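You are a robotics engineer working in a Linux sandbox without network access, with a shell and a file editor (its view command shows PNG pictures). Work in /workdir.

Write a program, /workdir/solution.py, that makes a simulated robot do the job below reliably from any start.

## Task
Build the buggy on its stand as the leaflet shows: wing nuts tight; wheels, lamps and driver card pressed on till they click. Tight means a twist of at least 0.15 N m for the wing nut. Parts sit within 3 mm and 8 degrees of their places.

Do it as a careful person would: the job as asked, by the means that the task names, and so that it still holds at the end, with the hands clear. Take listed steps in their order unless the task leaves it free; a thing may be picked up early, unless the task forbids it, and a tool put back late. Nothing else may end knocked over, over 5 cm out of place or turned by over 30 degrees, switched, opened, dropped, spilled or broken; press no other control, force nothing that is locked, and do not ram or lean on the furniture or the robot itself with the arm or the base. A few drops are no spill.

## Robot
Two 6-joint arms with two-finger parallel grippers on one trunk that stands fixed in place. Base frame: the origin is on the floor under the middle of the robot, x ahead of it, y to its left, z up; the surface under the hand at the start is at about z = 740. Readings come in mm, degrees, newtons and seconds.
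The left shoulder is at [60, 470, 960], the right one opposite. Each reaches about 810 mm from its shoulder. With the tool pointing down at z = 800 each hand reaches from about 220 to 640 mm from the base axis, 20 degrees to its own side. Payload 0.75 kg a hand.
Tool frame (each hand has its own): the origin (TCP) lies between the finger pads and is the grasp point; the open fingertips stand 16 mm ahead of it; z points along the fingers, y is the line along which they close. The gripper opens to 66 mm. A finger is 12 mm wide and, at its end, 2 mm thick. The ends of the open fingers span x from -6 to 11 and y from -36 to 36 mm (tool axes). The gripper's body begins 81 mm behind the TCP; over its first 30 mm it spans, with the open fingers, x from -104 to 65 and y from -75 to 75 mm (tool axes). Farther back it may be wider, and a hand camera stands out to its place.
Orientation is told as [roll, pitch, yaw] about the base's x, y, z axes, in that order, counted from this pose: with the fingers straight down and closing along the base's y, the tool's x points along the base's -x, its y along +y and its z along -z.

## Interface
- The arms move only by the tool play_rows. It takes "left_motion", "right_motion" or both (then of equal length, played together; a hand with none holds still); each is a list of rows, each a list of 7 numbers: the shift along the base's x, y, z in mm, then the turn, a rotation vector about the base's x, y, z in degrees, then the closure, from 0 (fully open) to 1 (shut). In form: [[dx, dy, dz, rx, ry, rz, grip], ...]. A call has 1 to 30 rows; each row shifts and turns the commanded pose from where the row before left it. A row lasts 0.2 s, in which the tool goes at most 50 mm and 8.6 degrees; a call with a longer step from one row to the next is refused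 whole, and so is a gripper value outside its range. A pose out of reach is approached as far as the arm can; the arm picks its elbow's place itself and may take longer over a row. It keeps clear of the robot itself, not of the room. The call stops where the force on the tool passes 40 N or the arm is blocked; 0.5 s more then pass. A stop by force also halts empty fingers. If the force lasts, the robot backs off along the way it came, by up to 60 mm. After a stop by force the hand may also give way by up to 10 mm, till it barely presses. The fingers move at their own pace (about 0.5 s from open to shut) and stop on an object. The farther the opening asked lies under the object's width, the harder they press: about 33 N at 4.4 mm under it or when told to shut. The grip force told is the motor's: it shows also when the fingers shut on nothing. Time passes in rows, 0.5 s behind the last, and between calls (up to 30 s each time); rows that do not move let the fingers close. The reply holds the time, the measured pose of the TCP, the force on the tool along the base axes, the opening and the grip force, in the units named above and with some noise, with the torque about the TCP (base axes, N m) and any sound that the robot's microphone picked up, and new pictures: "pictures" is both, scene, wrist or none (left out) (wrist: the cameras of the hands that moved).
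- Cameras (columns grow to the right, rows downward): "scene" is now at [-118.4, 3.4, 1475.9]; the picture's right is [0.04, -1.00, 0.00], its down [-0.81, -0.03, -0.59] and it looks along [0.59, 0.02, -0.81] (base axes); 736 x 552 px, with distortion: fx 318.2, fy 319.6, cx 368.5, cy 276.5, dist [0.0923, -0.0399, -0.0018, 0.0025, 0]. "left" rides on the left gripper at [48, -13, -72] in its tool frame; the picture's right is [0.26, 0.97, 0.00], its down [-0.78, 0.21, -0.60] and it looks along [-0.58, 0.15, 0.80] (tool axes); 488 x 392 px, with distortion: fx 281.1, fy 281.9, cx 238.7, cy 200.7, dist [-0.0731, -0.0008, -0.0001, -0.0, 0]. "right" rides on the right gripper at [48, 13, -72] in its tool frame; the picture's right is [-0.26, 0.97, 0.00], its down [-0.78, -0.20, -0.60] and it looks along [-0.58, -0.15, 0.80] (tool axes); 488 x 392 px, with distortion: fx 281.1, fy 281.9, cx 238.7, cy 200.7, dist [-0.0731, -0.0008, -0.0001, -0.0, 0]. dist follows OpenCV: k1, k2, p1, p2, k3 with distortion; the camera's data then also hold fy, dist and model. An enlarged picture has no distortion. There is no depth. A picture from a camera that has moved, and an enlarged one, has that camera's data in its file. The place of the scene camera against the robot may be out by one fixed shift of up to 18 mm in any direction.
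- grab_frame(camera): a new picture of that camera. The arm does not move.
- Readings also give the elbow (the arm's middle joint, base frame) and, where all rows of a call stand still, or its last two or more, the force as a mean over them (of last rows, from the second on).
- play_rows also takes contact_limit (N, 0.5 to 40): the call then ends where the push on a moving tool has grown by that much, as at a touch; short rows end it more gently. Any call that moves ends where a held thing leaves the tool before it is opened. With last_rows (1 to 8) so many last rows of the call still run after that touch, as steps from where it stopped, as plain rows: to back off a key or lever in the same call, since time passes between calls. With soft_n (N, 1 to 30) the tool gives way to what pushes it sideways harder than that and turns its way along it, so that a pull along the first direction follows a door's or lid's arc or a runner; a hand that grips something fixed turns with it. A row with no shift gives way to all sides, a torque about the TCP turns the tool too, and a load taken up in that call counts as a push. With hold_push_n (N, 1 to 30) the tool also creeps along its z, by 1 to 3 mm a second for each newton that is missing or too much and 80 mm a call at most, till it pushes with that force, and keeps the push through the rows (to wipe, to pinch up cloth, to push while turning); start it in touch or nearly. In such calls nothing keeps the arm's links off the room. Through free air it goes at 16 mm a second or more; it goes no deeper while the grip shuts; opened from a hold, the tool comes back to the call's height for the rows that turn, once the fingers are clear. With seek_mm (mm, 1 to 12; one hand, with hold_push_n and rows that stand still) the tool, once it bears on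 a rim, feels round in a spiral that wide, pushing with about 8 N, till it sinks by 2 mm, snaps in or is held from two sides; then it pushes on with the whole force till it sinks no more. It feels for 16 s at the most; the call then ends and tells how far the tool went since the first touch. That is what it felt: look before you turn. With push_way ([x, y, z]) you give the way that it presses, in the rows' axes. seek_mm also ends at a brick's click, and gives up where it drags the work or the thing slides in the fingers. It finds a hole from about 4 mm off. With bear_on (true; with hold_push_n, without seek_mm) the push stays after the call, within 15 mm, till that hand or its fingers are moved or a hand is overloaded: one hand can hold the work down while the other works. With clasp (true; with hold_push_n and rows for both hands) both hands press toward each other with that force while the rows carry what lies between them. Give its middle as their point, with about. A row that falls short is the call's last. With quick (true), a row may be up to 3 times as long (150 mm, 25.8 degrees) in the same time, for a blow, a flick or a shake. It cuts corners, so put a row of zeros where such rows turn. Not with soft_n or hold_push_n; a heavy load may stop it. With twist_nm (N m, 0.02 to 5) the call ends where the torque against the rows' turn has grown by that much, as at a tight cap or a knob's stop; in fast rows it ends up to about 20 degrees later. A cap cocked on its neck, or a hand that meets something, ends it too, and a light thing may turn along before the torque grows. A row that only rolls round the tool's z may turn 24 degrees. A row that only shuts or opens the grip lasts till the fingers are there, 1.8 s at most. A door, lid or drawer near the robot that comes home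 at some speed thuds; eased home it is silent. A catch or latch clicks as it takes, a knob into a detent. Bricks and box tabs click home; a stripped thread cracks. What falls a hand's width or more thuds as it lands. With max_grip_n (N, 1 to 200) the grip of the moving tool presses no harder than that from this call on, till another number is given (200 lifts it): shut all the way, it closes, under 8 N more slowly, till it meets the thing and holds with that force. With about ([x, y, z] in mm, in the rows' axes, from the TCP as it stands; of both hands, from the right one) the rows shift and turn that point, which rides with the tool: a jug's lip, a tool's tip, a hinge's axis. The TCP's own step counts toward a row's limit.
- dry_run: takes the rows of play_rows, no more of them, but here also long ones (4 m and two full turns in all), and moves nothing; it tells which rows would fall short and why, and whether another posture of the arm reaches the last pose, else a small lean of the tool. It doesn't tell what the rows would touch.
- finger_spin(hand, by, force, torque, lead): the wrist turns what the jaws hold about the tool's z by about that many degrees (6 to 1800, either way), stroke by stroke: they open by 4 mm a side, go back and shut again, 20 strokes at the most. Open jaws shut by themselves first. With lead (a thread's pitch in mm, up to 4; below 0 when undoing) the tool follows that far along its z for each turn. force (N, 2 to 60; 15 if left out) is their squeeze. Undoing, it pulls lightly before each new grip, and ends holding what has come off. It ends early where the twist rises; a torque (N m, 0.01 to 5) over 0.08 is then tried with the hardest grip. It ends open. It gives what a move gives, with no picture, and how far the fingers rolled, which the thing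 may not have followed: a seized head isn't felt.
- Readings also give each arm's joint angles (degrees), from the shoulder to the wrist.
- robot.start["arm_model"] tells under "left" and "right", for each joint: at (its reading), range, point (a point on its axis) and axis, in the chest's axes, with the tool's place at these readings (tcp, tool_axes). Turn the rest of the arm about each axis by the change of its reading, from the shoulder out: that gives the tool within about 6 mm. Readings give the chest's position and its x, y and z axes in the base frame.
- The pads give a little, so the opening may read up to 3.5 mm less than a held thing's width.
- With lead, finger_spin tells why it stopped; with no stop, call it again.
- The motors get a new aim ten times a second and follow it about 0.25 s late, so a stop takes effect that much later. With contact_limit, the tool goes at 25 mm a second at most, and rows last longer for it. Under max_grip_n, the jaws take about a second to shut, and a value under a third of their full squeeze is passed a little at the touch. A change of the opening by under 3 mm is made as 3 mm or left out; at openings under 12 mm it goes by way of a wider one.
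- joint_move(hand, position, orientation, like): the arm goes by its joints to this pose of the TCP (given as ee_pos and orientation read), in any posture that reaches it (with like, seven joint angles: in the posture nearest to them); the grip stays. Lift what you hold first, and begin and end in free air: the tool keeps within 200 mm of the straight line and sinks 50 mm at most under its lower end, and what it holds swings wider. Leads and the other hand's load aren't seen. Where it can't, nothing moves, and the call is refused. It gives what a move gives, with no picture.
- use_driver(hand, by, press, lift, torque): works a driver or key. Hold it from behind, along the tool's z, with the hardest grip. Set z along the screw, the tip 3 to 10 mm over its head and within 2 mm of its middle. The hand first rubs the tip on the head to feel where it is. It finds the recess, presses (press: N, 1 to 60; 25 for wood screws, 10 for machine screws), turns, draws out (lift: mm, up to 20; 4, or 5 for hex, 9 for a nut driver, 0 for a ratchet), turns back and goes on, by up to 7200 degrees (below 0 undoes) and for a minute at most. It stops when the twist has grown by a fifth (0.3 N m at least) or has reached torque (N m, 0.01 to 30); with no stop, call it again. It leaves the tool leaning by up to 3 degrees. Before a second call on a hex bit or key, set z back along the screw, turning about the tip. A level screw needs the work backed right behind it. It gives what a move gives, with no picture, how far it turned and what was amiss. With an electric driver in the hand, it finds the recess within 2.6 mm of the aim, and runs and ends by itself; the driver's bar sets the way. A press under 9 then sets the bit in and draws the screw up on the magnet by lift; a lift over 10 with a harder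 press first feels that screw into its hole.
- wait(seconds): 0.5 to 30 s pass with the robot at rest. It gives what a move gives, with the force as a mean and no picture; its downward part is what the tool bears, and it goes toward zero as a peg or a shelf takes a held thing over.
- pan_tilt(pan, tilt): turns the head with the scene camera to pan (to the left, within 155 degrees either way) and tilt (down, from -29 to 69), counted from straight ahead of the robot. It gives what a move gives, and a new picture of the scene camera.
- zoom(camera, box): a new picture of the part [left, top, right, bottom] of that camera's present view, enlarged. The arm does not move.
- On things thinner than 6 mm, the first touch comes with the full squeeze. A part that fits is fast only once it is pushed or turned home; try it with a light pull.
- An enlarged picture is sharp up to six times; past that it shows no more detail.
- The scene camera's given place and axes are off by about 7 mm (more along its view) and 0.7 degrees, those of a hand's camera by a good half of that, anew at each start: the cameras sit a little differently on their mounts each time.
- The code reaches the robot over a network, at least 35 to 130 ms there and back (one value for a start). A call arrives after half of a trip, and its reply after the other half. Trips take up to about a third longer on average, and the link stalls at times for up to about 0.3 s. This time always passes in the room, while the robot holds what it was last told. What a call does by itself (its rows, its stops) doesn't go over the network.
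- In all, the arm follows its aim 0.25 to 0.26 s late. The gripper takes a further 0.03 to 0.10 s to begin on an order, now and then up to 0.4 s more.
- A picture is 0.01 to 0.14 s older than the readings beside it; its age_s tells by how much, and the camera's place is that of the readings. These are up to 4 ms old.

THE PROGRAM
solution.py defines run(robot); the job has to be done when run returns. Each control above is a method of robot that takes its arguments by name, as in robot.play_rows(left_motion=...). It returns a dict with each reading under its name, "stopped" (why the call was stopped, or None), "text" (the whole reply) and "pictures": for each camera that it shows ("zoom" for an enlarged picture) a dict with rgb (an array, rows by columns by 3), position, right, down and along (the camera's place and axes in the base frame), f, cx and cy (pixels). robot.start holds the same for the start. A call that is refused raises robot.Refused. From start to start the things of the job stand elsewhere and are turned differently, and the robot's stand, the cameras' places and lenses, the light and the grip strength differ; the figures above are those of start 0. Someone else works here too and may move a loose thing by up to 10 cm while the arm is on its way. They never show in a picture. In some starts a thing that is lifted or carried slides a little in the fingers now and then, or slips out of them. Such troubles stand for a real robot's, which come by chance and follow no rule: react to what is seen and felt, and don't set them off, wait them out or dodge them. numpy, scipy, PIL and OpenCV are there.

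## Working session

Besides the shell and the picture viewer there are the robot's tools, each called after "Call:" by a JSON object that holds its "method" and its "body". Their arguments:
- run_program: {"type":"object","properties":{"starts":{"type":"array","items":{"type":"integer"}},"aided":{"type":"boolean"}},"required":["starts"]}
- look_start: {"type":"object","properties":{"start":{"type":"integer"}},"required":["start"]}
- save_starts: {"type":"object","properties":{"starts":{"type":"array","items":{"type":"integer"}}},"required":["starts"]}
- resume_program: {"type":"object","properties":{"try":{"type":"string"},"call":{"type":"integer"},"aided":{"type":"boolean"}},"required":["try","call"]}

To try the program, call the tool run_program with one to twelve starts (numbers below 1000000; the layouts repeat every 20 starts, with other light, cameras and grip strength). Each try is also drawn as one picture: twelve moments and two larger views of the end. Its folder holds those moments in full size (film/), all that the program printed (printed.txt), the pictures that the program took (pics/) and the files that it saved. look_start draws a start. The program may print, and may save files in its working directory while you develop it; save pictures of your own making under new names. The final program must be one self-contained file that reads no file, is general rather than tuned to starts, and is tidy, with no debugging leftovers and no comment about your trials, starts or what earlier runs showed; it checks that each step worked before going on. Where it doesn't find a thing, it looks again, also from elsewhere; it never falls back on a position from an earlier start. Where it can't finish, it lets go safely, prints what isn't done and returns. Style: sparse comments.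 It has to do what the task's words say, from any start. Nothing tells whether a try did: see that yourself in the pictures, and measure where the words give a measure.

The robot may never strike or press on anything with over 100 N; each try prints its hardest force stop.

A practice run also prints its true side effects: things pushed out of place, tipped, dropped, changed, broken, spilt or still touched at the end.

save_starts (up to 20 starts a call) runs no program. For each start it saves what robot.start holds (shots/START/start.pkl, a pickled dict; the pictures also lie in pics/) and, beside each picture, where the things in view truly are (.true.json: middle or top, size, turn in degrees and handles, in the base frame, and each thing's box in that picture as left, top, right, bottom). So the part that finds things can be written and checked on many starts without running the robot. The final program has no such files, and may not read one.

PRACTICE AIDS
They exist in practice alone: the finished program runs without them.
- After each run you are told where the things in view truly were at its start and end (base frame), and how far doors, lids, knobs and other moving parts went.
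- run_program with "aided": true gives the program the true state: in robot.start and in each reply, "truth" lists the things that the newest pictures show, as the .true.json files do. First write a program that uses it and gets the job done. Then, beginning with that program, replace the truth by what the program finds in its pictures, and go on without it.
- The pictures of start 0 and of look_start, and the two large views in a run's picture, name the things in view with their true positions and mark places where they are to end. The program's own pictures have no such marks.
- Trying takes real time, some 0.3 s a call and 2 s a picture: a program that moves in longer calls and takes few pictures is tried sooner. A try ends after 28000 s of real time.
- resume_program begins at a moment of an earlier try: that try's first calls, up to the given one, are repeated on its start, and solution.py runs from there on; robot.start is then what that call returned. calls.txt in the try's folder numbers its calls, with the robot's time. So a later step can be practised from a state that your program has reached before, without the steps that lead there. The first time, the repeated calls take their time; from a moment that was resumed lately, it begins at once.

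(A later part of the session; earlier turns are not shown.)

```bash
cd /workdir; cat src/70_arm.py src/75_cell.py
```

```text
# ---------------------------------------------------------------- the arms

class Trouble(Exception):
    """A step cannot go on as it was planned."""


class Bearings:
    """A Kalman filter for the board's pose and for what each arm's readings miss."""
    ARM = np.r_[1.2, 1.2, 1.5, 2.5, 2.5, 2.5, 3, 3, 4, 0.7, 0.7, 0.7, 0.5, 1.2, 0.4, 2, 2, 2]
    DRIFT = vec(0.5, 0.5, 0.5, 0.15, 0.15, 0.15)

    def __init__(self, board):
        self.start, self.x = board, np.zeros(54)
        self.P = np.diag(np.r_[10, 10, 6, 0.5, 0.5, 1, self.ARM, self.DRIFT, self.ARM, self.DRIFT] ** 2)

    def own(self, side):
        return np.arange(24) + (6 if side > 0 else 30)

    def board(self, x=None):
        return motion((self.x if x is None else x)[:6], self.start[:3, 3]) @ self.start

    def tool(self, side, q, x=None):
        """The true tool pose on the board at these joint readings."""
        e = (self.x if x is None else x)[self.own(side)]
        upper, fore = math.sin((q[1] + CROOK) * RAD), math.sin((q[1] + q[2]) * RAD)
        sag = np.r_[0, e[12] * (upper + 0.6 * fore - 1), e[13] * (fore - 0.9), e[14] * forward(side, q)[1][2, 3:5] / RAD / HAND, 0]
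        T = shifted(forward(side, q + e[:6] + sag)[0], e[15:18]) @ pose(e[6:9], rot(e[9:12]))
        return inv(self.board(x)) @ motion(e[18:], T[:3, 3]) @ T

    def drift(self, side, way):
        """Forgets the local part of an arm's error as its joints travel."""
        i, keep = self.own(side)[18:], math.exp(-way / 30)
        self.x[i] *= keep
        self.P[i] *= keep
        self.P[:, i] *= keep
        self.P[i, i] += (1 - keep ** 2) * self.DRIFT ** 2

    def jolt(self, shift):
        self.P[[0, 1, 5], [0, 1, 5]] += vec(shift, shift, shift / 5) ** 2

    def shift(self, board):
        self.x[:6] = between(self.start, board)
        self.jolt(3)

    def doubt(self, side, q, about):
        """How the tool's pose about a point depends on the state, and its covariance."""
        T, H = self.tool(side, q), np.zeros((6, 54))
        for i in np.r_[:6, self.own(side)]:
            H[:, i] = between(T, self.tool(side, q, self.x + 0.01 * np.eye(54)[i]), about) / 0.01
        return H, H @ self.P @ H.T

    def learn(self, H, before, change, after):
        gain = self.P @ H.T @ np.linalg.inv(before)
        self.x += gain @ change
        self.P += gain @ (after - before) @ gain.T


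class Play:
    """Each joint rests anywhere within its band round its aim less its lead; both are learnt as the arm moves."""
    SCATTER = vec(0.06, 0.14, 0.12, 0.05, 0.06, 0.1)

    def __init__(self, side):
        self.side, self.x = side, vec(0, 0, 0, 0, 0, 0, 0.31, 0.76, 0.45, 0.1, 0.1, 0.3)
        self.P = np.diag(vec(0.08, 0.25, 0.15, 0.08, 0.1, 0.1, 0.06, 0.15, 0.1, 0.04, 0.04, 0.08) ** 2)

    @property
    def band(self):
        return np.maximum(self.x[6:], (0.27, 0.4, 0.25, 0.05, 0.05, 0.1))

    def lead(self, q):
        upper, fore = math.sin((q[1] + CROOK) * RAD), math.sin((q[1] + q[2]) * RAD)
        return self.x[:6] - vec(0, 0.83 * upper + 0.5 * fore, 0.52 * fore, 0, 0, 0)

    def rest(self, q, aim):
        middle = aim - self.lead(q)
        return np.clip(q, middle - self.band, middle + self.band)

    def aims(self, q, aim, path):
        """The aims that lead the joints from q through a path."""
        found = []
        for goal in path:
            share = np.clip((goal - q) / self.SCATTER, -1, 1)
            band = np.clip(np.sign(share) * (aim - q - self.lead(q)), self.band, self.band + 0.35)
            aim = goal + (aim - q) * (1 - abs(share)) + self.lead(goal) * abs(share) + band * share
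            q = self.rest(q, aim)
            found.append(aim)
        return found

    def learn(self, before, aims, after):
        q, way, gone, edge = before, np.zeros(6), np.zeros(6), aims[-1].copy()
        for aim in aims:
            step = self.rest(q, aim) - q
            moved = abs(step) > 1e-6
            gone = np.where(step * way < 0, 0, gone) + abs(step)
            q, way, edge = q + step, np.where(moved, np.sign(step), way), np.where(moved, aim, edge)
        self.P[:6, :6] += np.diag(self.SCATTER ** 2) * min(1.5, 0.03 + 0.04 * norm((after - before)[:5]))
        i = np.nonzero(gone > 2 * self.SCATTER)[0]
        H = np.c_[np.eye(6), np.diag(way)][i]
        # The arm's own solution for a pose is a little off in its turn.
        S = 0.18 * np.linalg.pinv(forward(self.side, after)[1], 1e-3)[i, 3:]
        C = np.linalg.inv(H @ self.P @ H.T + S @ S.T + np.diag(self.SCATTER[i] ** 2))
        miss = (edge - after - self.lead(after) - way * self.band)[i]
        gain = self.P @ H.T @ C / max(1, miss @ C @ miss / 20)
        self.x += gain @ miss
        self.P -= gain @ H @ self.P


def line(A, B, pace, turn=6.0):
    """Poses from A to B, in steps of no more than `pace` mm and `turn` degrees."""
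    d = between(A, B)
    n = int(max(norm(d[:3]) / pace, norm(d[3:]) / turn)) + 1
    return [motion(d * (k + 1) / n, A[:3, 3]) @ A for k in range(n)]


class Arm:
    """One arm with its gripper and camera. Tool poses are true poses on the board unless they are readings or aims."""

    def __init__(self, cell, name, side):
        self.cell, self.name, self.side, self.play = cell, name, side, Play(side)
        self.aim = self.q = self.mount = self.part = self.grasp = self.taken = self.braced = None
        self.closure, self.width, self.synced, self.parked = 0.0, 0.0, False, False

    def hear(self, reply):
        angles = Rotation.from_euler('xyz', reply[self.name + '_orientation'], degrees=True)
        self.read = pose(reply[self.name + '_ee_pos'], angles.as_matrix() @ DOWN)
        q = inverse(self.side, self.read)[0]
        if self.q is not None and self.cell.bearings:
            self.cell.bearings.drift(self.side, norm((q - self.q) * (1, 1, 1, 1, 1, 0.3)))
        self.q, self.opening = q, reply[self.name + '_grip_width']
        self.force, self.moment = vec(*reply[self.name + '_contact_force']), vec(*reply[self.name + '_moment'])

    @property
    def board(self):
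        return self.cell.bearings.board()

    @property
    def tool(self):
        return self.cell.bearings.tool(self.side, self.q)

    @property
    def load(self):
        """The pose of the part in the hand."""
        return self.tool @ inv(self.grasp)

    def joints(self, T):
        """The joint readings at which the tool is at T."""
        read = self.board @ T
        for _ in range(3):
            q = inverse(self.side, read)[0]
            read = forward(self.side, q)[0] @ inv(self.cell.bearings.tool(self.side, q)) @ T
        return inverse(self.side, read)[0]

    def body(self, T=None):
        """The hand, and what it holds, as things."""
        T = self.tool if T is None else T
        held = [(self.part.kind.shape, T @ inv(self.grasp))] if self.part else []
        return finger_things(T, max(self.opening, self.width if self.part else 0)) + held

    def send(self, aims, free=True, turn=8.4, **options):
        """Plays rows through these aims. Returns the reason for a stop, if there was one."""
        poses = [self.aim]
        for T in aims:
            poses += line(poses[-1], T, 48, turn)
        for k in range(0, len(poses) - 1, 30):
            piece, before = poses[k:k + 31], self.q
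            rows = [[*map(float, between(A, B)), self.closure] for A, B in zip(piece, piece[1:])]
            reply = self.cell.call('play_rows', pictures='none', **{self.name + '_motion': rows}, **options)
            self.aim, self.parked = piece[-1], False
            dev.move(self, before, piece, free, options)  #dev
            if reply['stopped']:
                for arm in self.cell.arms:
                    arm.sync()
            if self.part and self.opening < self.width - 5.5:
                part, self.part = self.part, None
                part.T = settle(part.kind, self.load, self.cell.things(part))[0]
                raise Trouble(f'the {part.kind.name} slipped out of the fingers')
            if reply['stopped']:
                return reply['stopped']
            if free:
                self.play.learn(before, list(inverse(self.side, np.array(piece[1:]))[0]), self.q)
        return None

    def follow(self, path, **options):
        aims = self.play.aims(self.q, inverse(self.side, self.aim)[0], path)
        return self.send([forward(self.side, np.clip(q, *LIMITS.T - vec(2, -2)[:, None]))[0] for q in aims], **options)

    def sync(self):
        """Gives the arm a known aim, near where it stands."""
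        if not self.synced:
            self.aim = forward(self.side, self.q + self.play.lead(self.q))[0]
            angles = Rotation.from_matrix(self.aim[:3, :3] @ DOWN).as_euler('xyz', degrees=True)
            place = dict(position=self.aim[:3, 3].tolist(), orientation=angles.tolist())
            self.synced = not self.cell.call('joint_move', hand=self.name, **place)['stopped']

    def glide(self, *goals, pace=12.0, **options):
        """Goes straight through these poses."""
        poses = [self.tool]
        for T in goals:
            poses += line(poses[-1], T, pace)
        return self.follow([self.joints(T) for T in poses[1:]], **options)

    def steps(self, corners):
        path = []
        for a, b in zip(corners, corners[1:]):
            d = forward(self.side, (a + b) / 2)[1] @ (b - a)
            n = math.ceil(max(norm(d[:3]) / 40, norm(d[3:]) / 7.2, 1e-6))
            path += [a + (b - a) * (k + 1) / n for k in range(n)]
        return path

    def route(self, goal, things):
        """Joint readings from here to a goal, as high over the things as need be."""
        points = hand_points(max(self.opening, WIDE * (1 - self.closure)))[::2]
        if self.part:
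            points = np.r_[points, apply(inv(self.grasp), self.part.kind.outline)]

        def room(q):
            return clearance(apply(self.cell.bearings.tool(self.side, q), points), things, 0, 22)

        best, first, last = None, room(self.q), room(goal)
        for lift in (0, 4, 8, 13, 19, 26):
            up = vec(0, -lift, 0, 0, lift, 0)
            path = self.steps([self.q, np.clip(self.q + up, *LIMITS.T), np.clip(goal + up, *LIMITS.T), goal])
            gone = np.cumsum([norm((forward(self.side, b)[1] @ (b - a)) * (1, 1, 1, 2, 2, 2)) for a, b in zip([self.q] + path, path)])
            want = np.minimum(21, np.minimum(first - 1 + 0.2 * gone, last - 1 + 0.2 * (gone[-1] - gone)))
            short = max(w - room(q) for w, q in zip(want, path))
            if best is None or short < best[0] - 1:
                best = short, path
            if short <= 0:
                break
        return best[1]

    def travel(self, T):
        """Goes to a pose in free air, clear of everything on the way."""
        other = self.cell.other(self)
        if not other.parked and not other.part and other.braced is None:
            other.park()
        self.go(self.joints(T))

    def go(self, goal):
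        self.sync()
        other = self.cell.other(self)
        if self.cell.bearings:
            path = self.route(goal, self.cell.obstacles() + other.body() + [(PALM, other.tool)])
        else:
            path = self.steps([self.q, goal])
        before = ([self.q] + path)[-2]
        stopped = self.follow(path[:-1] + [before + (goal - before) * k for k in (0.6, 0.9, 1)])
        if stopped:
            raise Trouble(f'the {self.name} arm was stopped: {stopped}')

    def park(self):
        self.go(inverse(self.side, pose((330, 490 * self.side, 1030), DOWN))[0])
        self.parked = True

    def slant(self, at, way, side=1):
        """A way to come to a point, near `way`, on which none of the three big joints stands still or turns back."""
        out = unit((at - apply(inv(self.board), vec(60, 470 * self.side, 960))) * (1, 1, 0))
        axes = np.array([-Z, out, side * np.cross(Z, out)])
        shares = axes @ way
        slant = np.where(abs(shares) < 0.4, 0.4, shares) @ axes
        return slant / (slant @ way)

    def onward(self, shift, slant):
        """The nearest to a shift that the arm can make with no big joint turning back from its way along the slant."""
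        B = self.tool[:3, :3] @ self.read[:3, :3].T @ np.linalg.inv(np.linalg.inv(forward(self.side, self.q)[1])[:3, :3])
        B = B * np.sign(np.linalg.solve(B, slant))
        return B @ nnls(B, shift)[0]

    def creep(self, *shifts, **options):
        """Shifts the aim without turning it, which the arm follows best."""
        R = self.read[:3, :3] @ self.tool[:3, :3].T
        return self.send([shifted(self.aim, R @ d) for d in shifts], **options)

    def roll(self, degrees, pace=22, **options):
        count = int(abs(degrees) / pace) + 1
        return self.send([self.aim @ pose(R=about_z(degrees * (k + 1) / count)) for k in range(count)], False, 24, **options)

    def push(self, force, at):
        """Winds the soft joints up so that the hand, which touches something, pushes with that force at a point."""
        if self.braced is None:
            self.braced = inverse(self.side, self.aim)[0]
        R = self.read[:3, :3] @ self.tool[:3, :3].T
        force, lever = R @ force, R @ (at - self.tool[:3, 3])
        J = forward(self.side, self.q)[1]
        torques = (J[:3].T @ force / RAD + J[3:].T @ np.cross(lever, force)) / 1000
        return self.send([forward(self.side, self.braced + np.clip(torques / STIFFNESS, -6, 6))[0]], free=False)

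    def relax(self):
        if self.braced is not None:
            aim, self.braced = forward(self.side, self.braced)[0], None
            self.send([aim], free=False)

    def rise(self, height=70.0):
        """Lifts the hand straight up out of the things."""
        self.relax()
        short = height - apply(self.tool, TIP)[2]
        if short > 0:
            self.glide(shifted(self.tool, Z * short), pace=8)

    def settle(self, T, back, tolerance=1.1):
        """Brings the fingertips, which have come in against `back`, to their place at T. Returns how far off they are."""
        for tries in range(7):
            off = apply(T, TIP) - apply(self.tool, TIP)
            if norm(off) < tolerance * (1 if tries < 4 else 1.6) or tries == 6:
                return norm(off)
            if norm(np.cross(off, back)) < 0.7 * tolerance and off @ back < 0:
                self.creep(-back * norm(off))
            else:
                self.glide(T)

    def grip(self, opening):
        self.closure = float(np.clip(1 - opening / WIDE, 0, 1))
        parked = self.parked
        self.send([self.aim], free=False)
        self.parked = parked

    def picture(self):
        pic = self.cell.call('zoom', camera=self.name, box=[0, 0, *self.frame])['pictures']['zoom']
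        return View(pic, self.tool @ self.mount)

    def calibrate(self, pic):
        """Finds where the camera sits on the hand, from the fingers in its picture."""
        self.frame = pic['rgb'].shape[1::-1]
        self.mount = inv(self.read) @ camera_pose(pic)
        view, fingers = View(pic, self.mount), finger_things(np.eye(4), self.opening)
        fit = track([view], fingers, [], self.mount[:3, 3], spread(4, 0.6))
        dev.note('mount', self.name, between(np.eye(4), fit.M, self.mount[:3, 3]), fit.quality)  #dev
        if fit.quality > 0.5:
            self.mount = inv(fit.M) @ self.mount

    def look(self):
        """Takes a picture, and learns from the board in it where the hand is."""
        cell, bearings = self.cell, self.cell.bearings
        view = self.picture()
        bearings.drift(self.side, 1.5)
        about = view.T[:3, 3].copy()
        calm, rng, best = bearings.P.copy(), np.random.default_rng(0), None
        for trial, jolt in enumerate((0, 0, 0, 3, 3, 8, 8, 0, 0, 8)):
            bearings.P = calm.copy()
            bearings.jolt(jolt)
            H, doubt = bearings.doubt(self.side, self.q, about)
            fit = track([view], cell.fixed(), cell.things()[2:] + self.body(), about, np.linalg.cholesky(doubt),
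                        z=rng.normal(size=6) * (trial > 0))
            if best is None or fit.quality > best[0].quality + 0.05:
                best = fit, H, doubt, bearings.P
            if fit.quality > 0.45 or fit.points < 40:
                break
        fit, H, doubt, P = best
        dev.note('look', self.name, -between(np.eye(4), fit.M, about), np.sqrt(np.diag(doubt)), fit.quality, fit.points, trial)  #dev
        view.sure = fit.quality > 0.33 and fit.points >= 40
        bearings.P = P if view.sure else calm
        if view.sure:
            bearings.learn(H, doubt, between(view.T, inv(fit.M) @ view.T), fit.cov)
            view.T = self.tool @ self.mount
        return view
# ---------------------------------------------------------------- the workplace

KINDS = [MOTOR, WHEEL, BAR, CARD, LAMP, MAST, BATTERY, BUMPER, NUT]


class Part:
    def __init__(self, kind, T):
        self.kind, self.T, self.seat = kind, T, None

    @property
    def centre(self):
        return apply(self.T, self.kind.shape.centre)


class Cell:
    """The robot, and what is known of the things before it."""

    def __init__(self, robot):
        self.robot, self.bearings, self.chassis, self.table = robot, None, ON_STAND, np.eye(4)
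        self.parts, self.seats, self.clicks = [], make_seats(), 0
        self.failures, self.ghosts, self.landmark = [], [], None
        self.arms = [Arm(self, 'left', 1), Arm(self, 'right', -1)]
        for arm in self.arms:
            arm.hear(robot.start)
            arm.calibrate(robot.start['pictures'][arm.name])

    def call(self, name, **args):
        try:
            reply = getattr(self.robot, name)(**args)
        except self.robot.Refused as refusal:
            dev.count(None)  #dev
            raise Trouble(f'{name} was refused: {refusal}')
        dev.count(reply)  #dev
        self.clicks += any(word in str(reply.get('heard')) for word in ('snap', 'click'))
        if 'left_ee_pos' in reply:
            self.reply = reply  #dev
            for arm in self.arms:
                arm.hear(reply)
                if reply['stopped']:
                    # Any stop makes both arms aim at where they are.
                    arm.aim, arm.synced, arm.braced = arm.read, False, None
        return reply

    def other(self, arm):
        return self.arms[arm is self.arms[0]]

    def fixed(self):
        return [(BOARD, np.eye(4)), (CHASSIS, self.chassis)]

    def things(self, but=None):
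        held = [but] + [arm.part for arm in self.arms]
        return self.fixed() + [(p.kind.shape, p.T) for p in self.parts if p not in held] + [(TABLE_TOP, self.table)]

    def obstacles(self, but=None):
        return self.things(but) + [(ROOM, self.table), (TRUNK, inv(self.bearings.board()))]

    def loose(self, kind):
        return [p for p in self.parts if p.kind is kind and not p.seat]

    def overview(self):
        """A sharp view of the whole board from the head, with both arms out of the way."""
        for arm in self.arms:
            if not arm.parked:
                arm.park()
        for pan, tilt in ((3, 48), (-8, 42), (12, 54)):
            pic = self.call('pan_tilt', pan=pan, tilt=tilt)['pictures']['scene']
            whole = View(pic)
            board = mat_pose(whole)
            if board is not None:
                break
        else:
            raise Trouble('the mat is not to be seen')
        rows = (-225 + np.clip(self.table[0, 3], 0, 35), -9), (215 + max(self.table[0, 3] - 50, 0), 90)
        uv = whole.project(apply(board, [(x, y, z) for x, z in rows for y in (-560, 580)]))[0]
        lo, hi = np.maximum(uv.min(0), 0), np.minimum(uv.max(0), (whole.w, whole.h))
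        size = vec(4 / 3, 1) * max(hi[1] - lo[1], (hi[0] - lo[0]) / 3.8)
        boxes = [np.r_[x, lo[1], x + size[0], min(lo[1] + size[1], whole.h)] for x in np.linspace(lo[0], hi[0] - size[0], 3)]
        view = mosaic([self.call('zoom', camera='scene', box=[int(n) for n in b])['pictures']['zoom'] for b in boxes])
        camera, view.T = view.T, inv(board) @ view.T
        for prior in (spread(6, (0.8, 0.8, 0.6)), spread(2, 0.3)):
            view.T = inv(track([view], self.fixed(), [], vec(0, 0, 0), prior, 900).M) @ view.T
        self.notice(camera @ inv(view.T))
        return view

    def notice(self, board):
        """Takes in where the head sees the board, which may have slid since it last did."""
        if self.bearings is None:
            self.bearings = Bearings(board)
        elif norm(between(self.landmark[0], board) * (1, 1, 0, 0, 0, 4)) > 4:
            dev.note('BOARD SLID', between(self.landmark[0], board))  #dev
            self.bearings.shift(board @ inv(self.landmark[0]) @ self.landmark[1])
            behind = motion(between(np.eye(4), inv(board) @ self.landmark[0]) * (1, 1, 0, 0, 0, 1), vec(0, 0, 0))
            self.table = behind @ self.table
            for part in self.parts:
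                if (abs(part.centre[:2]) > MAT).any():
                    part.T = behind @ part.T
        self.landmark = board, self.bearings.board()

    def slid(self, shift):
        self.landmark = self.landmark[0], self.bearings.board()
        self.notice(self.landmark[0] @ pose(shift))

    def lacking(self, kind):
        return sum(s.kind is kind and not s.part for s in self.seats) - len(self.loose(kind))

    def survey(self):
        """Finds the loose parts anew."""
        view = self.overview()
        before, self.parts = self.parts, [p for p in self.parts if p.seat]
        finder = Finder(view, self.things(), vec(0, 0, 0), 750)
        for kind in KINDS:
            while self.lacking(kind):
                found = finder.find(kind, self.lacking(kind), [p for k, p in self.ghosts if k is kind])
                self.parts += [Part(kind, T) for T in found]
                if not found:
                    break
        # A part that the head does not see may still lie where a hand saw it.
        for part in before:
            others = [p.centre for p in self.parts] + [p for kind, p in self.ghosts if kind is part.kind]
            if self.lacking(part.kind) and not part.seat and all(norm(part.centre - p) > 12 for p in others):
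                self.parts.append(part)
        dev.note('survey', [(n, round(s, 2)) for n, s in getattr(finder, 'last', [])], 'LACKING', [k.name for k in KINDS if self.lacking(k)])  #dev
        dev.snap(view, self.things()[2:], self.fixed(), 'survey')  #dev

    def sweep(self):
        """Looks over the board with the hands' cameras for the parts that the head does not see."""
        for arm in self.arms[::-1]:
            for x, y in ((-150, 150), (-150, 390), (60, 440), (90, 220), (-20, 300), (120, 40)):
                point = vec(x, y * arm.side, 0)
                T = self.vantage(arm, point, 250)[0] if any(map(self.lacking, KINDS)) else None
                if T is not None:
                    arm.travel(T)
                    view = arm.look()
                    finder = Finder(view, self.things() + arm.body(), point, 190)
                    for kind in filter(self.lacking, KINDS):
                        self.parts += [Part(kind, U) for U in finder.find(kind, self.lacking(kind), least=0.55)]
                    dev.note('sweep', point, [(n, round(s, 2)) for n, s in getattr(finder, 'last', [])])  #dev
                    dev.snap(view, self.things()[2:], self.fixed() + arm.body(), 'sweep')  #dev
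        if any(map(self.lacking, KINDS)):
            self.ghosts = []

    def vantage(self, arm, point, far):
        """An easy tool pose from which the hand's camera sees a point at that distance, and its cost."""
        towards = point - inv(arm.board)[:3] @ vec(60, 470 * arm.side, 960, 1)
        bearing, sight = math.atan2(towards[1], towards[0]) / RAD, unit(TIP + Z * 25 - arm.mount[:3, 3])
        found = []
        for yaw in (bearing, bearing - 45, bearing + 45):
            for lean in (0, 15, 30, 45, 60):
                for roll in (0, 45, -45, 90, -90, 160):
                    R = about_z(yaw) @ about_y(-lean) @ DOWN @ about_z(roll)
                    T = pose(point - R @ (arm.mount[:3, 3] + sight * far), R)
                    found.append((float(strain(arm, T)) + norm(between(arm.tool, T)[3:]) / 150, len(found), T))
        for cost, _, T in sorted(found):
            if np.isfinite(cost) and clearance(apply(T, hand_points(WIDE)), self.obstacles(), 0, 20) > 15:
                return T, cost
        return None, np.inf

    def orient(self, arm):
        """Lets an arm find its bearings by the chassis."""
        for far in (260, 200, 320):
            T = self.vantage(arm, apply(self.chassis, vec(-40, 0, 0)), far)[0]
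            if T is not None:
                arm.travel(T)
                if arm.look().sure and arm.look().sure:
                    return
        raise Trouble(f'the {arm.name} hand does not see the chassis')
```

```bash
cd /workdir; cat src/80_skills.py src/81_fit.py
```

```text
# ---------------------------------------------------------------- taking and leaving parts

def follow_part(cell, arm, view, part, shift, turn, search=0):
    """Refines the pose of a part that lies free, and looks for it as far round as `search`. Returns whether it is seen."""
    kind, around = part.kind, cell.things(part)

    def refine(T, shift, turn, handicap):
        prior = leeway(kind, settle(kind, T, around)[1], shift, turn)
        fit = track([view], [(kind.shape, T)], around + arm.body(), apply(T, kind.shape.centre), prior, 300)
        dev.note('part', kind.name, between(part.T, fit.M @ T), fit.quality, fit.points, handicap)  #dev
        return (fit.quality - handicap) * (fit.points > 20 and fit.quality > 0.4), fit.M @ T

    fits = [refine(part.T, shift, turn, 0)]
    if search and fits[0][0] < 0.8:
        finder = Finder(view, around + arm.body(), part.centre, search)
        for T in finder.find(kind, 1):
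            fits.append(refine(T, 1, 3, 0.03 if norm(T[:3, 3] - part.T[:3, 3]) < 25 and kind.turn(part.T, T) < 100 else 0.1))
    quality, T = max(fits, key=lambda f: f[0])
    dev.snap(view, [(kind.shape, T)], around + arm.body(), 'part')  #dev
    if quality:
        part.T = T
    return quality > 0


def inspect(cell, arms, part):
    """Looks for a part from a little way off."""
    (T, _), arm = min(((cell.vantage(arm, part.centre, 220), arm) for arm in arms), key=lambda v: v[0][1])
    if T is not None:
        arm.travel(T)
        if follow_part(cell, arm, arm.look(), part, 3, 8, 150):
            return
    cell.ghosts.append((part.kind, part.centre))
    raise Trouble(f'the {part.kind.name} is not where it was')


def regain(cell, arm, part):
    """Finds a part that should lie before the hand."""
    if not follow_part(cell, arm, arm.look(), part, 3, 8, 120):
        inspect(cell, [arm], part)


def follow_load(cell, arm, view, shift=1.0, turn=3.0):
    """Refines the pose of the part in the hand. Returns whether it is seen there."""
    kind, tool, fits = arm.part.kind, arm.tool, []
    for grasp, scale in ((arm.grasp, 1), (arm.taken, 0.6), (arm.grasp, 4)):
        prior = spread(vec(1, 0.3 / scale, 1) * shift * scale, vec(0.3, 1, 0.3) * turn * scale, tool[:3, :3])
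        fit = track([view], [(kind.shape, tool @ inv(grasp))], cell.things() + arm.body()[:2], apply(tool, TIP), prior, 300)
        grasp = grasp @ inv(tool) @ inv(fit.M) @ tool
        slid = norm(between(inv(arm.taken), inv(grasp), TIP) * (1, 1, 1, 0.3, 0.3, 0.3))
        dev.note('load', between(inv(arm.grasp), inv(grasp), TIP), fit.quality, fit.points, slid)  #dev
        if fit.quality > 0.4 and fit.points > 20:
            fits.append((fit.quality - min(0.1, 0.03 * slid), grasp))
            if fits[-1][0] > 0.57:
                break
    if fits:
        arm.grasp = max(fits, key=lambda f: f[0])[1]
    return bool(fits)


def follow_chassis(cell, arm, view):
    """The chassis has a little play on its stand. Returns its pose as this view shows it."""
    fitted = [p for p in cell.parts if p.seat]
    movers = [(CHASSIS, cell.chassis)] + [(p.kind.shape, p.T) for p in fitted if p.kind in (MOTOR, BAR)]
    around = [(shape, T) for shape, T in cell.things() if not any(T is U for _, U in movers)] + arm.body()
    fit = track([view], movers, around, ON_STAND[:3, 3], spread((0.5, 0.5, 0.25), (0.15, 0.15, 0.7)), 600)
    dev.note('chassis', between(ON_STAND, fit.M @ cell.chassis), fit.quality, fit.points)  #dev
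    if fit.quality < 0.3:
        return cell.chassis
    seen = fit.M @ cell.chassis
    play = vec(0.6, 0.6, 0, 0, 0, 1.8)
    kept = motion(np.clip(between(ON_STAND, seen), -play, play), ON_STAND[:3, 3]) @ ON_STAND
    for part in fitted:
        part.T = kept @ inv(cell.chassis) @ part.T
    cell.chassis = kept
    return seen


def goals_of(cell, seat):
    goal = shifted(cell.chassis @ seat.T, -seat.way * seat.drop)
    return [goal @ pose(R=R) for R in turns(Z, 15, 180 if seat.kind is NUT else 1)]


def make_plan(cell, part, seat, arm=None, near=None):
    """The first leg of a part's way to its seat or, with no seat, to a free spot on the mat."""
    def shun(arm, T, node):
        cost = sum(6 for a, U in cell.failures if a is arm and norm(between(T, U) * (1, 1, 1, 0.3, 0.3, 0.3)) < 8)
        return cost + (0 if near is None or node else min(1.5, norm(between(near, T)) / 15))

    arms, things = [arm, cell.other(arm)] if arm else cell.arms, cell.obstacles(part)
    ends = (goals_of(cell, seat), seat.way, seat.travel - seat.drop) if seat else (free_spots(part.kind, things),)
    for spare in (1.0, HELD):
        leg = Planner(part.kind, arms, things, arm and (arm.grasp, arm.width), shun, spare).plan(part.T, *ends)
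        if leg:
            return leg
    return None


def pick(cell, part, seat, leg):
    """Takes a part in the way that suits its seat. Returns the leg that it has begun."""
    for _ in range(5):
        if leg is None:
            break
        arm, take, grasp = leg.arm, leg.take, inv(part.T) @ leg.take.T
        dev.note('leg', part.kind.name, arm.name, leg.cost, leg.last, 'lean', angle(take.T[:3, 2], -Z), 'open', take.opening, take.back)  #dev
        arm.closure = 1 - take.opening / WIDE
        over = shifted(take.T, take.back * 28 + Z * 8)
        if norm(between(arm.tool, over)) > 12:
            arm.travel(over)
        regain(cell, arm, part)
        there, T = norm(between(arm.tool, over)) < 40, part.T @ grasp
        if norm(between(take.T, T)) < 8 and not there:
            # The part is there, but hidden from a hand that comes this way.
            cell.failures.append((arm, take.T))
        elif norm(between(take.T, T)) < 8:
            for spare in (1.0, HELD):
                leg.take = stance(arm, T, leg.width, [(part.kind.shape, part.T)], cell.obstacles(part), spare=spare)
                if leg.take and leg.take.cost < take.cost + 1.5:
                    pinch(cell, arm, part, leg)
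                    return leg
        leg = make_plan(cell, part, seat, near=take.T)
        if leg and leg.arm is arm and norm(between(take.T, leg.take.T)) < 14 and there:
            pinch(cell, arm, part, leg)
            return leg
    raise Trouble(f'there is no way to take the {part.kind.name}')


def pinch(cell, arm, part, leg):
    take, grasp = leg.take, inv(part.T) @ leg.take.T
    arm.closure = 1 - take.opening / WIDE
    arm.glide(shifted(take.T, take.back * 22), shifted(take.T, take.back * 9))
    if not follow_part(cell, arm, arm.look(), part, 1.2, 3):
        cell.failures.append((arm, take.T))
        raise Trouble(f'the {part.kind.name} is not where it was')
    T = part.T @ grasp
    arm.glide(shifted(T, take.back * 1.5), pace=4)
    placed = arm.settle(T, take.back) < 3.5
    dev.note('pinch off', between(T, arm.tool))  #dev
    off = apply(inv(T), apply(arm.tool, TIP)) - TIP
    if placed:
        arm.grip(0)
    dev.note('width', arm.opening, leg.width)  #dev
    if not leg.width - 4.5 < arm.opening < leg.width + 2.5:
        arm.grip(take.opening)
        arm.glide(shifted(arm.tool, take.back * 30))
        cell.failures.append((arm, take.T))
        raise Trouble(f'the {part.kind.name} was not caught')
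    arm.part, arm.width = part, leg.width
    arm.grasp = arm.taken = grasp @ pose(off * (1, 0, 1)) @ inv(leg.skew)
    arm.glide(shifted(arm.tool, Z * 30), pace=8)
    view = arm.look()
    follow_load(cell, arm, view, 1.5, 4)
    arm.taken = arm.grasp
    dev.snap(view, arm.body()[2:], cell.things() + arm.body()[:2], 'held')  #dev


def let_go(arm, stance):
    arm.part = None
    arm.grip(stance.opening)
    arm.glide(shifted(arm.tool, stance.back * 8), shifted(arm.tool, stance.back * 30), pace=8)


def set_down(cell, arm, to, stance):
    part = arm.part
    arm.travel(shifted(to, Z * 22) @ arm.grasp)
    follow_load(cell, arm, arm.look())
    arm.glide(shifted(to, Z * 6) @ arm.grasp, shifted(to, Z * -0.5) @ arm.grasp, pace=5)
    part.T = settle(part.kind, arm.load, cell.things(part))[0]
    let_go(arm, stance)
    regain(cell, arm, part)


def put_aside(cell, arm):
    """Lays the part in the hand on a free spot, or else back where it was taken."""
    part, things = arm.part, cell.obstacles(arm.part)
    leg = Planner(part.kind, [arm], things, (arm.grasp, arm.width)).plan(part.T, free_spots(part.kind, things))
    if leg:
        return set_down(cell, arm, leg.to, leg.leave)
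    return set_down(cell, arm, part.T, Stance(None, min(arm.width + 10, WIDE), Z, 0))
# ---------------------------------------------------------------- fitting parts

class Thumb:
    """A free hand's fingertips, to push along `way` on the handiest of some points."""
    POSTURES = np.array([about_z(yaw) @ about_y(-lean) @ DOWN @ about_z(roll) for lean in (0, 12, 25, 38, 50, 62)
                         for yaw in range(0, 360 if lean else 1, 15) for roll in range(0, 360, 30)])

    def __init__(self, cell, arms, points, way, opening=0.0, clear=4.0):
        self.way, self.opening, R = way, opening, self.POSTURES
        corners = vec(*[(x, s * (opening / 2 + 1.5), 0) for x in (-5, 5) for s in BOTH])
        past = (way @ R @ corners.T).max(1)
        T, found = np.tile(np.eye(4), (len(R), 1, 1)), []
        for rank, point in enumerate(points):
            T[:, :3, :3], T[:, :3, 3] = R, point - R @ TIP - np.outer(past, way)
            for arm in arms:
                cost = strain(arm, T) + 1.5 * (1 - R[:, :, 2] @ way) + 0.3 * past + 0.1 * rank
                found += [(cost[i], arm, T[i].copy()) for i in np.argsort(cost)[:3000 // len(points)] if np.isfinite(cost[i])]
        best, things, hand = (np.inf,), cell.obstacles(), hand_points(opening)
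        for cost, arm, T in sorted(found, key=lambda f: f[0]):
            if cost > best[0]:
                break
            other, P = cell.other(arm), apply(shifted(T, -way * clear), hand)
            short = clear - clearance(P, things, HAND_SLACK, clear)
            busy = other.part or other.braced is not None
            if short < 3 and not (busy and clearance(P, other.body() + [(PALM, other.tool)], 0, 30) < 30):
                best = min(best, (cost + 0.35 * short ** 1.5, arm, T), key=lambda b: b[0])
        if len(best) == 1:
            raise Trouble('no fingertip gets to where it has to press')
        self.arm, self.T = best[1:]
        dev.note('thumb', self.arm.name, best[0], apply(self.T, TIP), 'lean', angle(self.T[:3, 2], -Z))  #dev

    def come(self):
        arm, way, T = self.arm, self.way, self.T
        arm.closure = 1 - self.opening / WIDE
        arm.travel(shifted(T, Z * 16 - way * 14))
        arm.look()
        arm.glide(shifted(T, -way * 14), shifted(T, -way * 7), pace=6)
        arm.look()
        arm.glide(shifted(T, -way * 3), pace=4)
        arm.settle(shifted(T, -way * 2), -way)
        arm.creep(way * 3.5)
        dev.note('thumb off', between(T, arm.tool, apply(T, TIP)))  #dev

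    def push(self, force):
        return self.arm.push(force, apply(self.T, TIP))

    def leave(self):
        self.arm.relax()
        self.arm.glide(shifted(self.T, -self.way * 12), shifted(self.T, Z * 18 - self.way * 16), pace=8)


def press(cell, arm, way, at, room, most):
    """Pushes ever harder till something clicks or the hand has gone on by `room`."""
    clicks, start, helper, aim = cell.clicks, apply(arm.tool, TIP), None, way
    arm.push(way * 3, at)
    if abs(way[2]) < 0.5:
        # The board lies loose, so the other hand has to hold it against a level push.
        other, aim = cell.other(arm), way - Z / 8
        edge = TABLE_TOP.lo[0] + cell.table[0, 3]
        spots = [vec(max(at[0] + x, edge), y * other.side, 0) for x in (0, -25, 25, -50, -75) for y in (215, 180, 250, 290)]
        helper = Thumb(cell, [other], spots, -Z, clear=9)
        helper.come()
    for force in range(6, most + 1, 3):
        stopped = helper and helper.push(-Z * 22 - way * min(force - 6, 16) / 2)
        stopped = stopped or cell.clicks > clicks or arm.push(aim * force, at)
        dev.note('push', force, 'gone', apply(arm.tool, TIP) - start, 'F', arm.force, *([helper.arm.force, apply(helper.arm.tool, TIP) - apply(helper.T, TIP)] if helper else []))  #dev
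        if stopped or cell.clicks > clicks or (apply(arm.tool, TIP) - start) @ way > room:
            break
    arm.relax()
    if helper:
        helper.leave()


def nearest_goal(kind, goal, T):
    """The pose nearest to T in which a part is at its goal."""
    best = max(goal @ kind.twins, key=lambda U: np.trace(U[:3, :3].T @ T[:3, :3]))
    if kind.axis is not None or kind is NUT:
        axis = best[:3, :3] @ (Z if kind is NUT else kind.axis)
        best = motion(np.r_[0, 0, 0, axis * (between(best, T)[3:] @ axis)], best[:3, 3]) @ best
    return best


class Fitting:
    """Brings the part in an arm's hand into its seat. Heights count from where it enters, against the seat's way."""

    def __init__(self, cell, arm, seat, leg):
        self.cell, self.arm, self.seat, self.way = cell, arm, seat, seat.way
        self.goal, self.leave, self.planned = shifted(leg.to, seat.way * seat.drop), leg.leave, arm.grasp
        self.end, self.unseen, self.entered = seat.drop - seat.travel, 0, False
        inward = self.goal[:3, :3].T @ self.way
        self.keys = seat.kind.keys + inward * (seat.kind.shape.points @ inward).max()

    def at(self, height, aside=0.0):
        return shifted(self.goal, aside - self.way * (self.seat.travel + height)) @ self.arm.grasp

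    @property
    def offsets(self):
        return apply(self.arm.load, self.keys) - apply(self.goal, self.keys) + self.way * self.seat.travel

    @property
    def height(self):
        return float(-self.offsets.mean(0) @ self.way)

    def state(self, tag):  #dev
        off = self.offsets  #dev
        dev.note('  ', tag, 'aside', (off - np.outer(off @ self.way, self.way)).mean(0), 'h', -off @ self.way, 'turn', between(self.goal, self.arm.load)[3:], 'F', self.arm.force)  #dev

    def measure(self):
        cell, arm, kind = self.cell, self.arm, self.seat.kind
        view = arm.look()
        self.unseen = 0 if follow_load(cell, arm, view) else self.unseen + 1
        chassis = follow_chassis(cell, arm, view)
        self.goal = nearest_goal(kind, chassis @ self.seat.T, arm.load)
        dev.snap(view, arm.body()[2:] + [(CHASSIS, chassis)], [t for t in cell.things() if t[0] is not CHASSIS] + arm.body()[:2], 'ins')  #dev
        self.state('seen')  #dev

    def check_grasp(self):
        """A part that has slid in the fingers may no longer reach its seat."""
        arm = self.arm
        if self.unseen > 2:
            raise Trouble(f'the {self.seat.name} is not seen in the fingers')
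        if norm(between(self.planned, arm.grasp, apply(arm.grasp, TIP)) * (1, 1, 1, 0.3, 0.3, 0.3)) > 3:
            T, self.planned = self.at(self.end), arm.grasp
            leave = stance(arm, T, arm.width, arm.body(T)[2:], self.cell.obstacles(), self.way, 3 - self.end, HELD)
            if leave is None:
                raise Trouble(f'the {self.seat.name} has slid in the fingers')
            self.leave = leave

    def come(self):
        self.arm.travel(shifted(self.at(8), Z * 14))
        self.measure()

    def enter(self, depth=1.2):
        """Tries lightly, again and again, till the part has gone in by `depth`."""
        arm, way = self.arm, self.way
        rng = np.random.default_rng(len(self.cell.failures))
        for attempt in range(20):
            self.check_grasp()
            slant = arm.slant(self.goal[:3, 3], way, BOTH[attempt // 6 % 2])
            aside = np.cross(way, rng.normal(size=3)) * min(0.9, 0.07 * attempt)
            lift = [shifted(arm.tool, -way * 5)] if self.height < 3 else []
            arm.glide(*lift, self.at(0, aside - slant * 8), self.at(0, aside - slant * 4.5), pace=5)
            self.state('glide')  #dev
            if attempt % 3 == 0:
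                self.measure()
            for _ in range(3):
                if self.height > 2.2:
                    arm.creep(arm.onward(aside - slant * max(1.4, self.height - 4) - self.offsets.mean(0), slant))
                    self.state('creep')  #dev
            step = arm.onward(aside - self.offsets.mean(0), slant)
            miss = self.offsets + step - aside
            if self.height > -depth and np.linalg.norm(np.cross(miss, way), axis=1).max() > self.seat.room + 0.6:
                continue
            arm.creep(step + way * (depth + 2))
            self.state('stroke')  #dev
            if self.height < -depth:
                self.measure()
                if self.height < -depth and self.lower():
                    dev.note('ENTERED', self.seat.name, attempt)  #dev
                    self.entered = True
                    return
        self.cell.failures.append((arm, self.at(self.end)))
        raise Trouble(f'the {self.seat.name} does not go in')

    def lower(self):
        """Slides the part on as far as it goes freely. If it jams, draws it out again."""
        for beyond in (1.5, 3, 4):
            self.arm.glide(self.at(self.end - beyond), pace=4)
            self.measure()
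            if self.height < self.end + (4 if self.seat.click else 1.5):
                return True
        self.arm.glide(self.at(3), pace=4)
        return False


def insert(cell, arm, seat, leg):
    part, fitting, clicks = arm.part, Fitting(cell, arm, seat, leg), cell.clicks
    fitting.come()
    try:
        fitting.enter()
        dev.checkpoint(cell, 'entered', fitting=fitting, arm=arm)  #dev
        if seat.click and cell.clicks == clicks:
            press(cell, arm, seat.way, arm.load[:3, 3], fitting.height - fitting.end + 4.5, dev.CFG.get('most', 27))
    except Trouble as trouble:
        # A part that has gone in, or has left the fingers here, is looked for in its seat.
        dev.note('trouble in insert', trouble)  #dev
        arm.relax()
        if arm.part and not fitting.entered:
            arm.glide(fitting.at(8), pace=4)
            raise
    part.T = nearest_goal(seat.kind, cell.chassis @ seat.T, arm.load)
    part.seat, seat.part, seat.fast = seat, part, seat.click and cell.clicks > clicks
    let_go(arm, fitting.leave)


def standing_out(cell, arm, seat, view):
    """By how much a part stands out of its seat; None if the view does not show it there."""
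    part, way, best = seat.part, seat.way, None
    goal = nearest_goal(seat.kind, follow_chassis(cell, arm, view) @ seat.T, part.T)
    for out in (0, 4, 8):
        T = shifted(goal, -way * out)
        fit = track([view], [(seat.kind.shape, T)], cell.things(part) + arm.body(), T[:3, 3], spread(0.8 + abs(way), 1.5), 300)
        if best is None or fit.quality > best[0].quality + 0.06:
            best = fit, fit.M @ T
        if fit.quality > 0.6:
            break
    fit, T = best
    off = apply(T, seat.kind.keys) - apply(goal, seat.kind.keys)
    dev.note('PLACED', seat.name, between(goal, T), 'out', -off @ way, fit.quality, fit.points)  #dev
    dev.snap(view, [(seat.kind.shape, T)], cell.things(part) + arm.body(), 'placed')  #dev
    if fit.quality > 0.4 and fit.points > 20 and np.linalg.norm(np.cross(off, way), axis=1).max() < 3:
        return float(-off.mean(0) @ way)
    return None


def examine(cell, arm, seat):
    """By how much a part stands out of its seat, seen from where the hand is and if need be from elsewhere."""
    seen = [standing_out(cell, arm, seat, arm.look())]
    for arm in (arm, cell.other(arm)):
        if seen[-1] is None or seen[-1] > 2 and len(seen) == 1 and seat.kind is not NUT:
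            T = cell.vantage(arm, seat.part.centre, 170)[0]
            if T is not None:
                arm.travel(T)
                seen.append(standing_out(cell, arm, seat, arm.look()))
    seen = [out for out in seen if out is not None]
    if not seen:
        seat.part.seat, seat.part, seat.fast = None, None, False
        raise Trouble(f'the {seat.name} is not in its seat')
    return min(seen)


def press_home(cell, seat, out):
    """Presses on a part that stands out of its seat or has not clicked. Returns the arm that did."""
    kind, way, part, clicks = seat.kind, seat.way, seat.part, cell.clicks
    goal, part.T = part.T, shifted(part.T, -way * max(out, 0))
    centre = apply(part.T, kind.keys.mean(0))
    spot = centre + way * (((apply(part.T, kind.shape.points) - centre) @ way).min() if kind is not MAST else 0)
    try:
        thumb = Thumb(cell, cell.arms, [spot + Z * -0.7 * (kind is LAMP)], way, 5.0 * (kind is LAMP))
        thumb.come()
    finally:
        part.T = goal
    press(cell, thumb.arm, way, spot, out + 8, 30 if seat.click else 9)
    thumb.leave()
    seat.fast = seat.fast or seat.click and cell.clicks > clicks
    return thumb.arm
```

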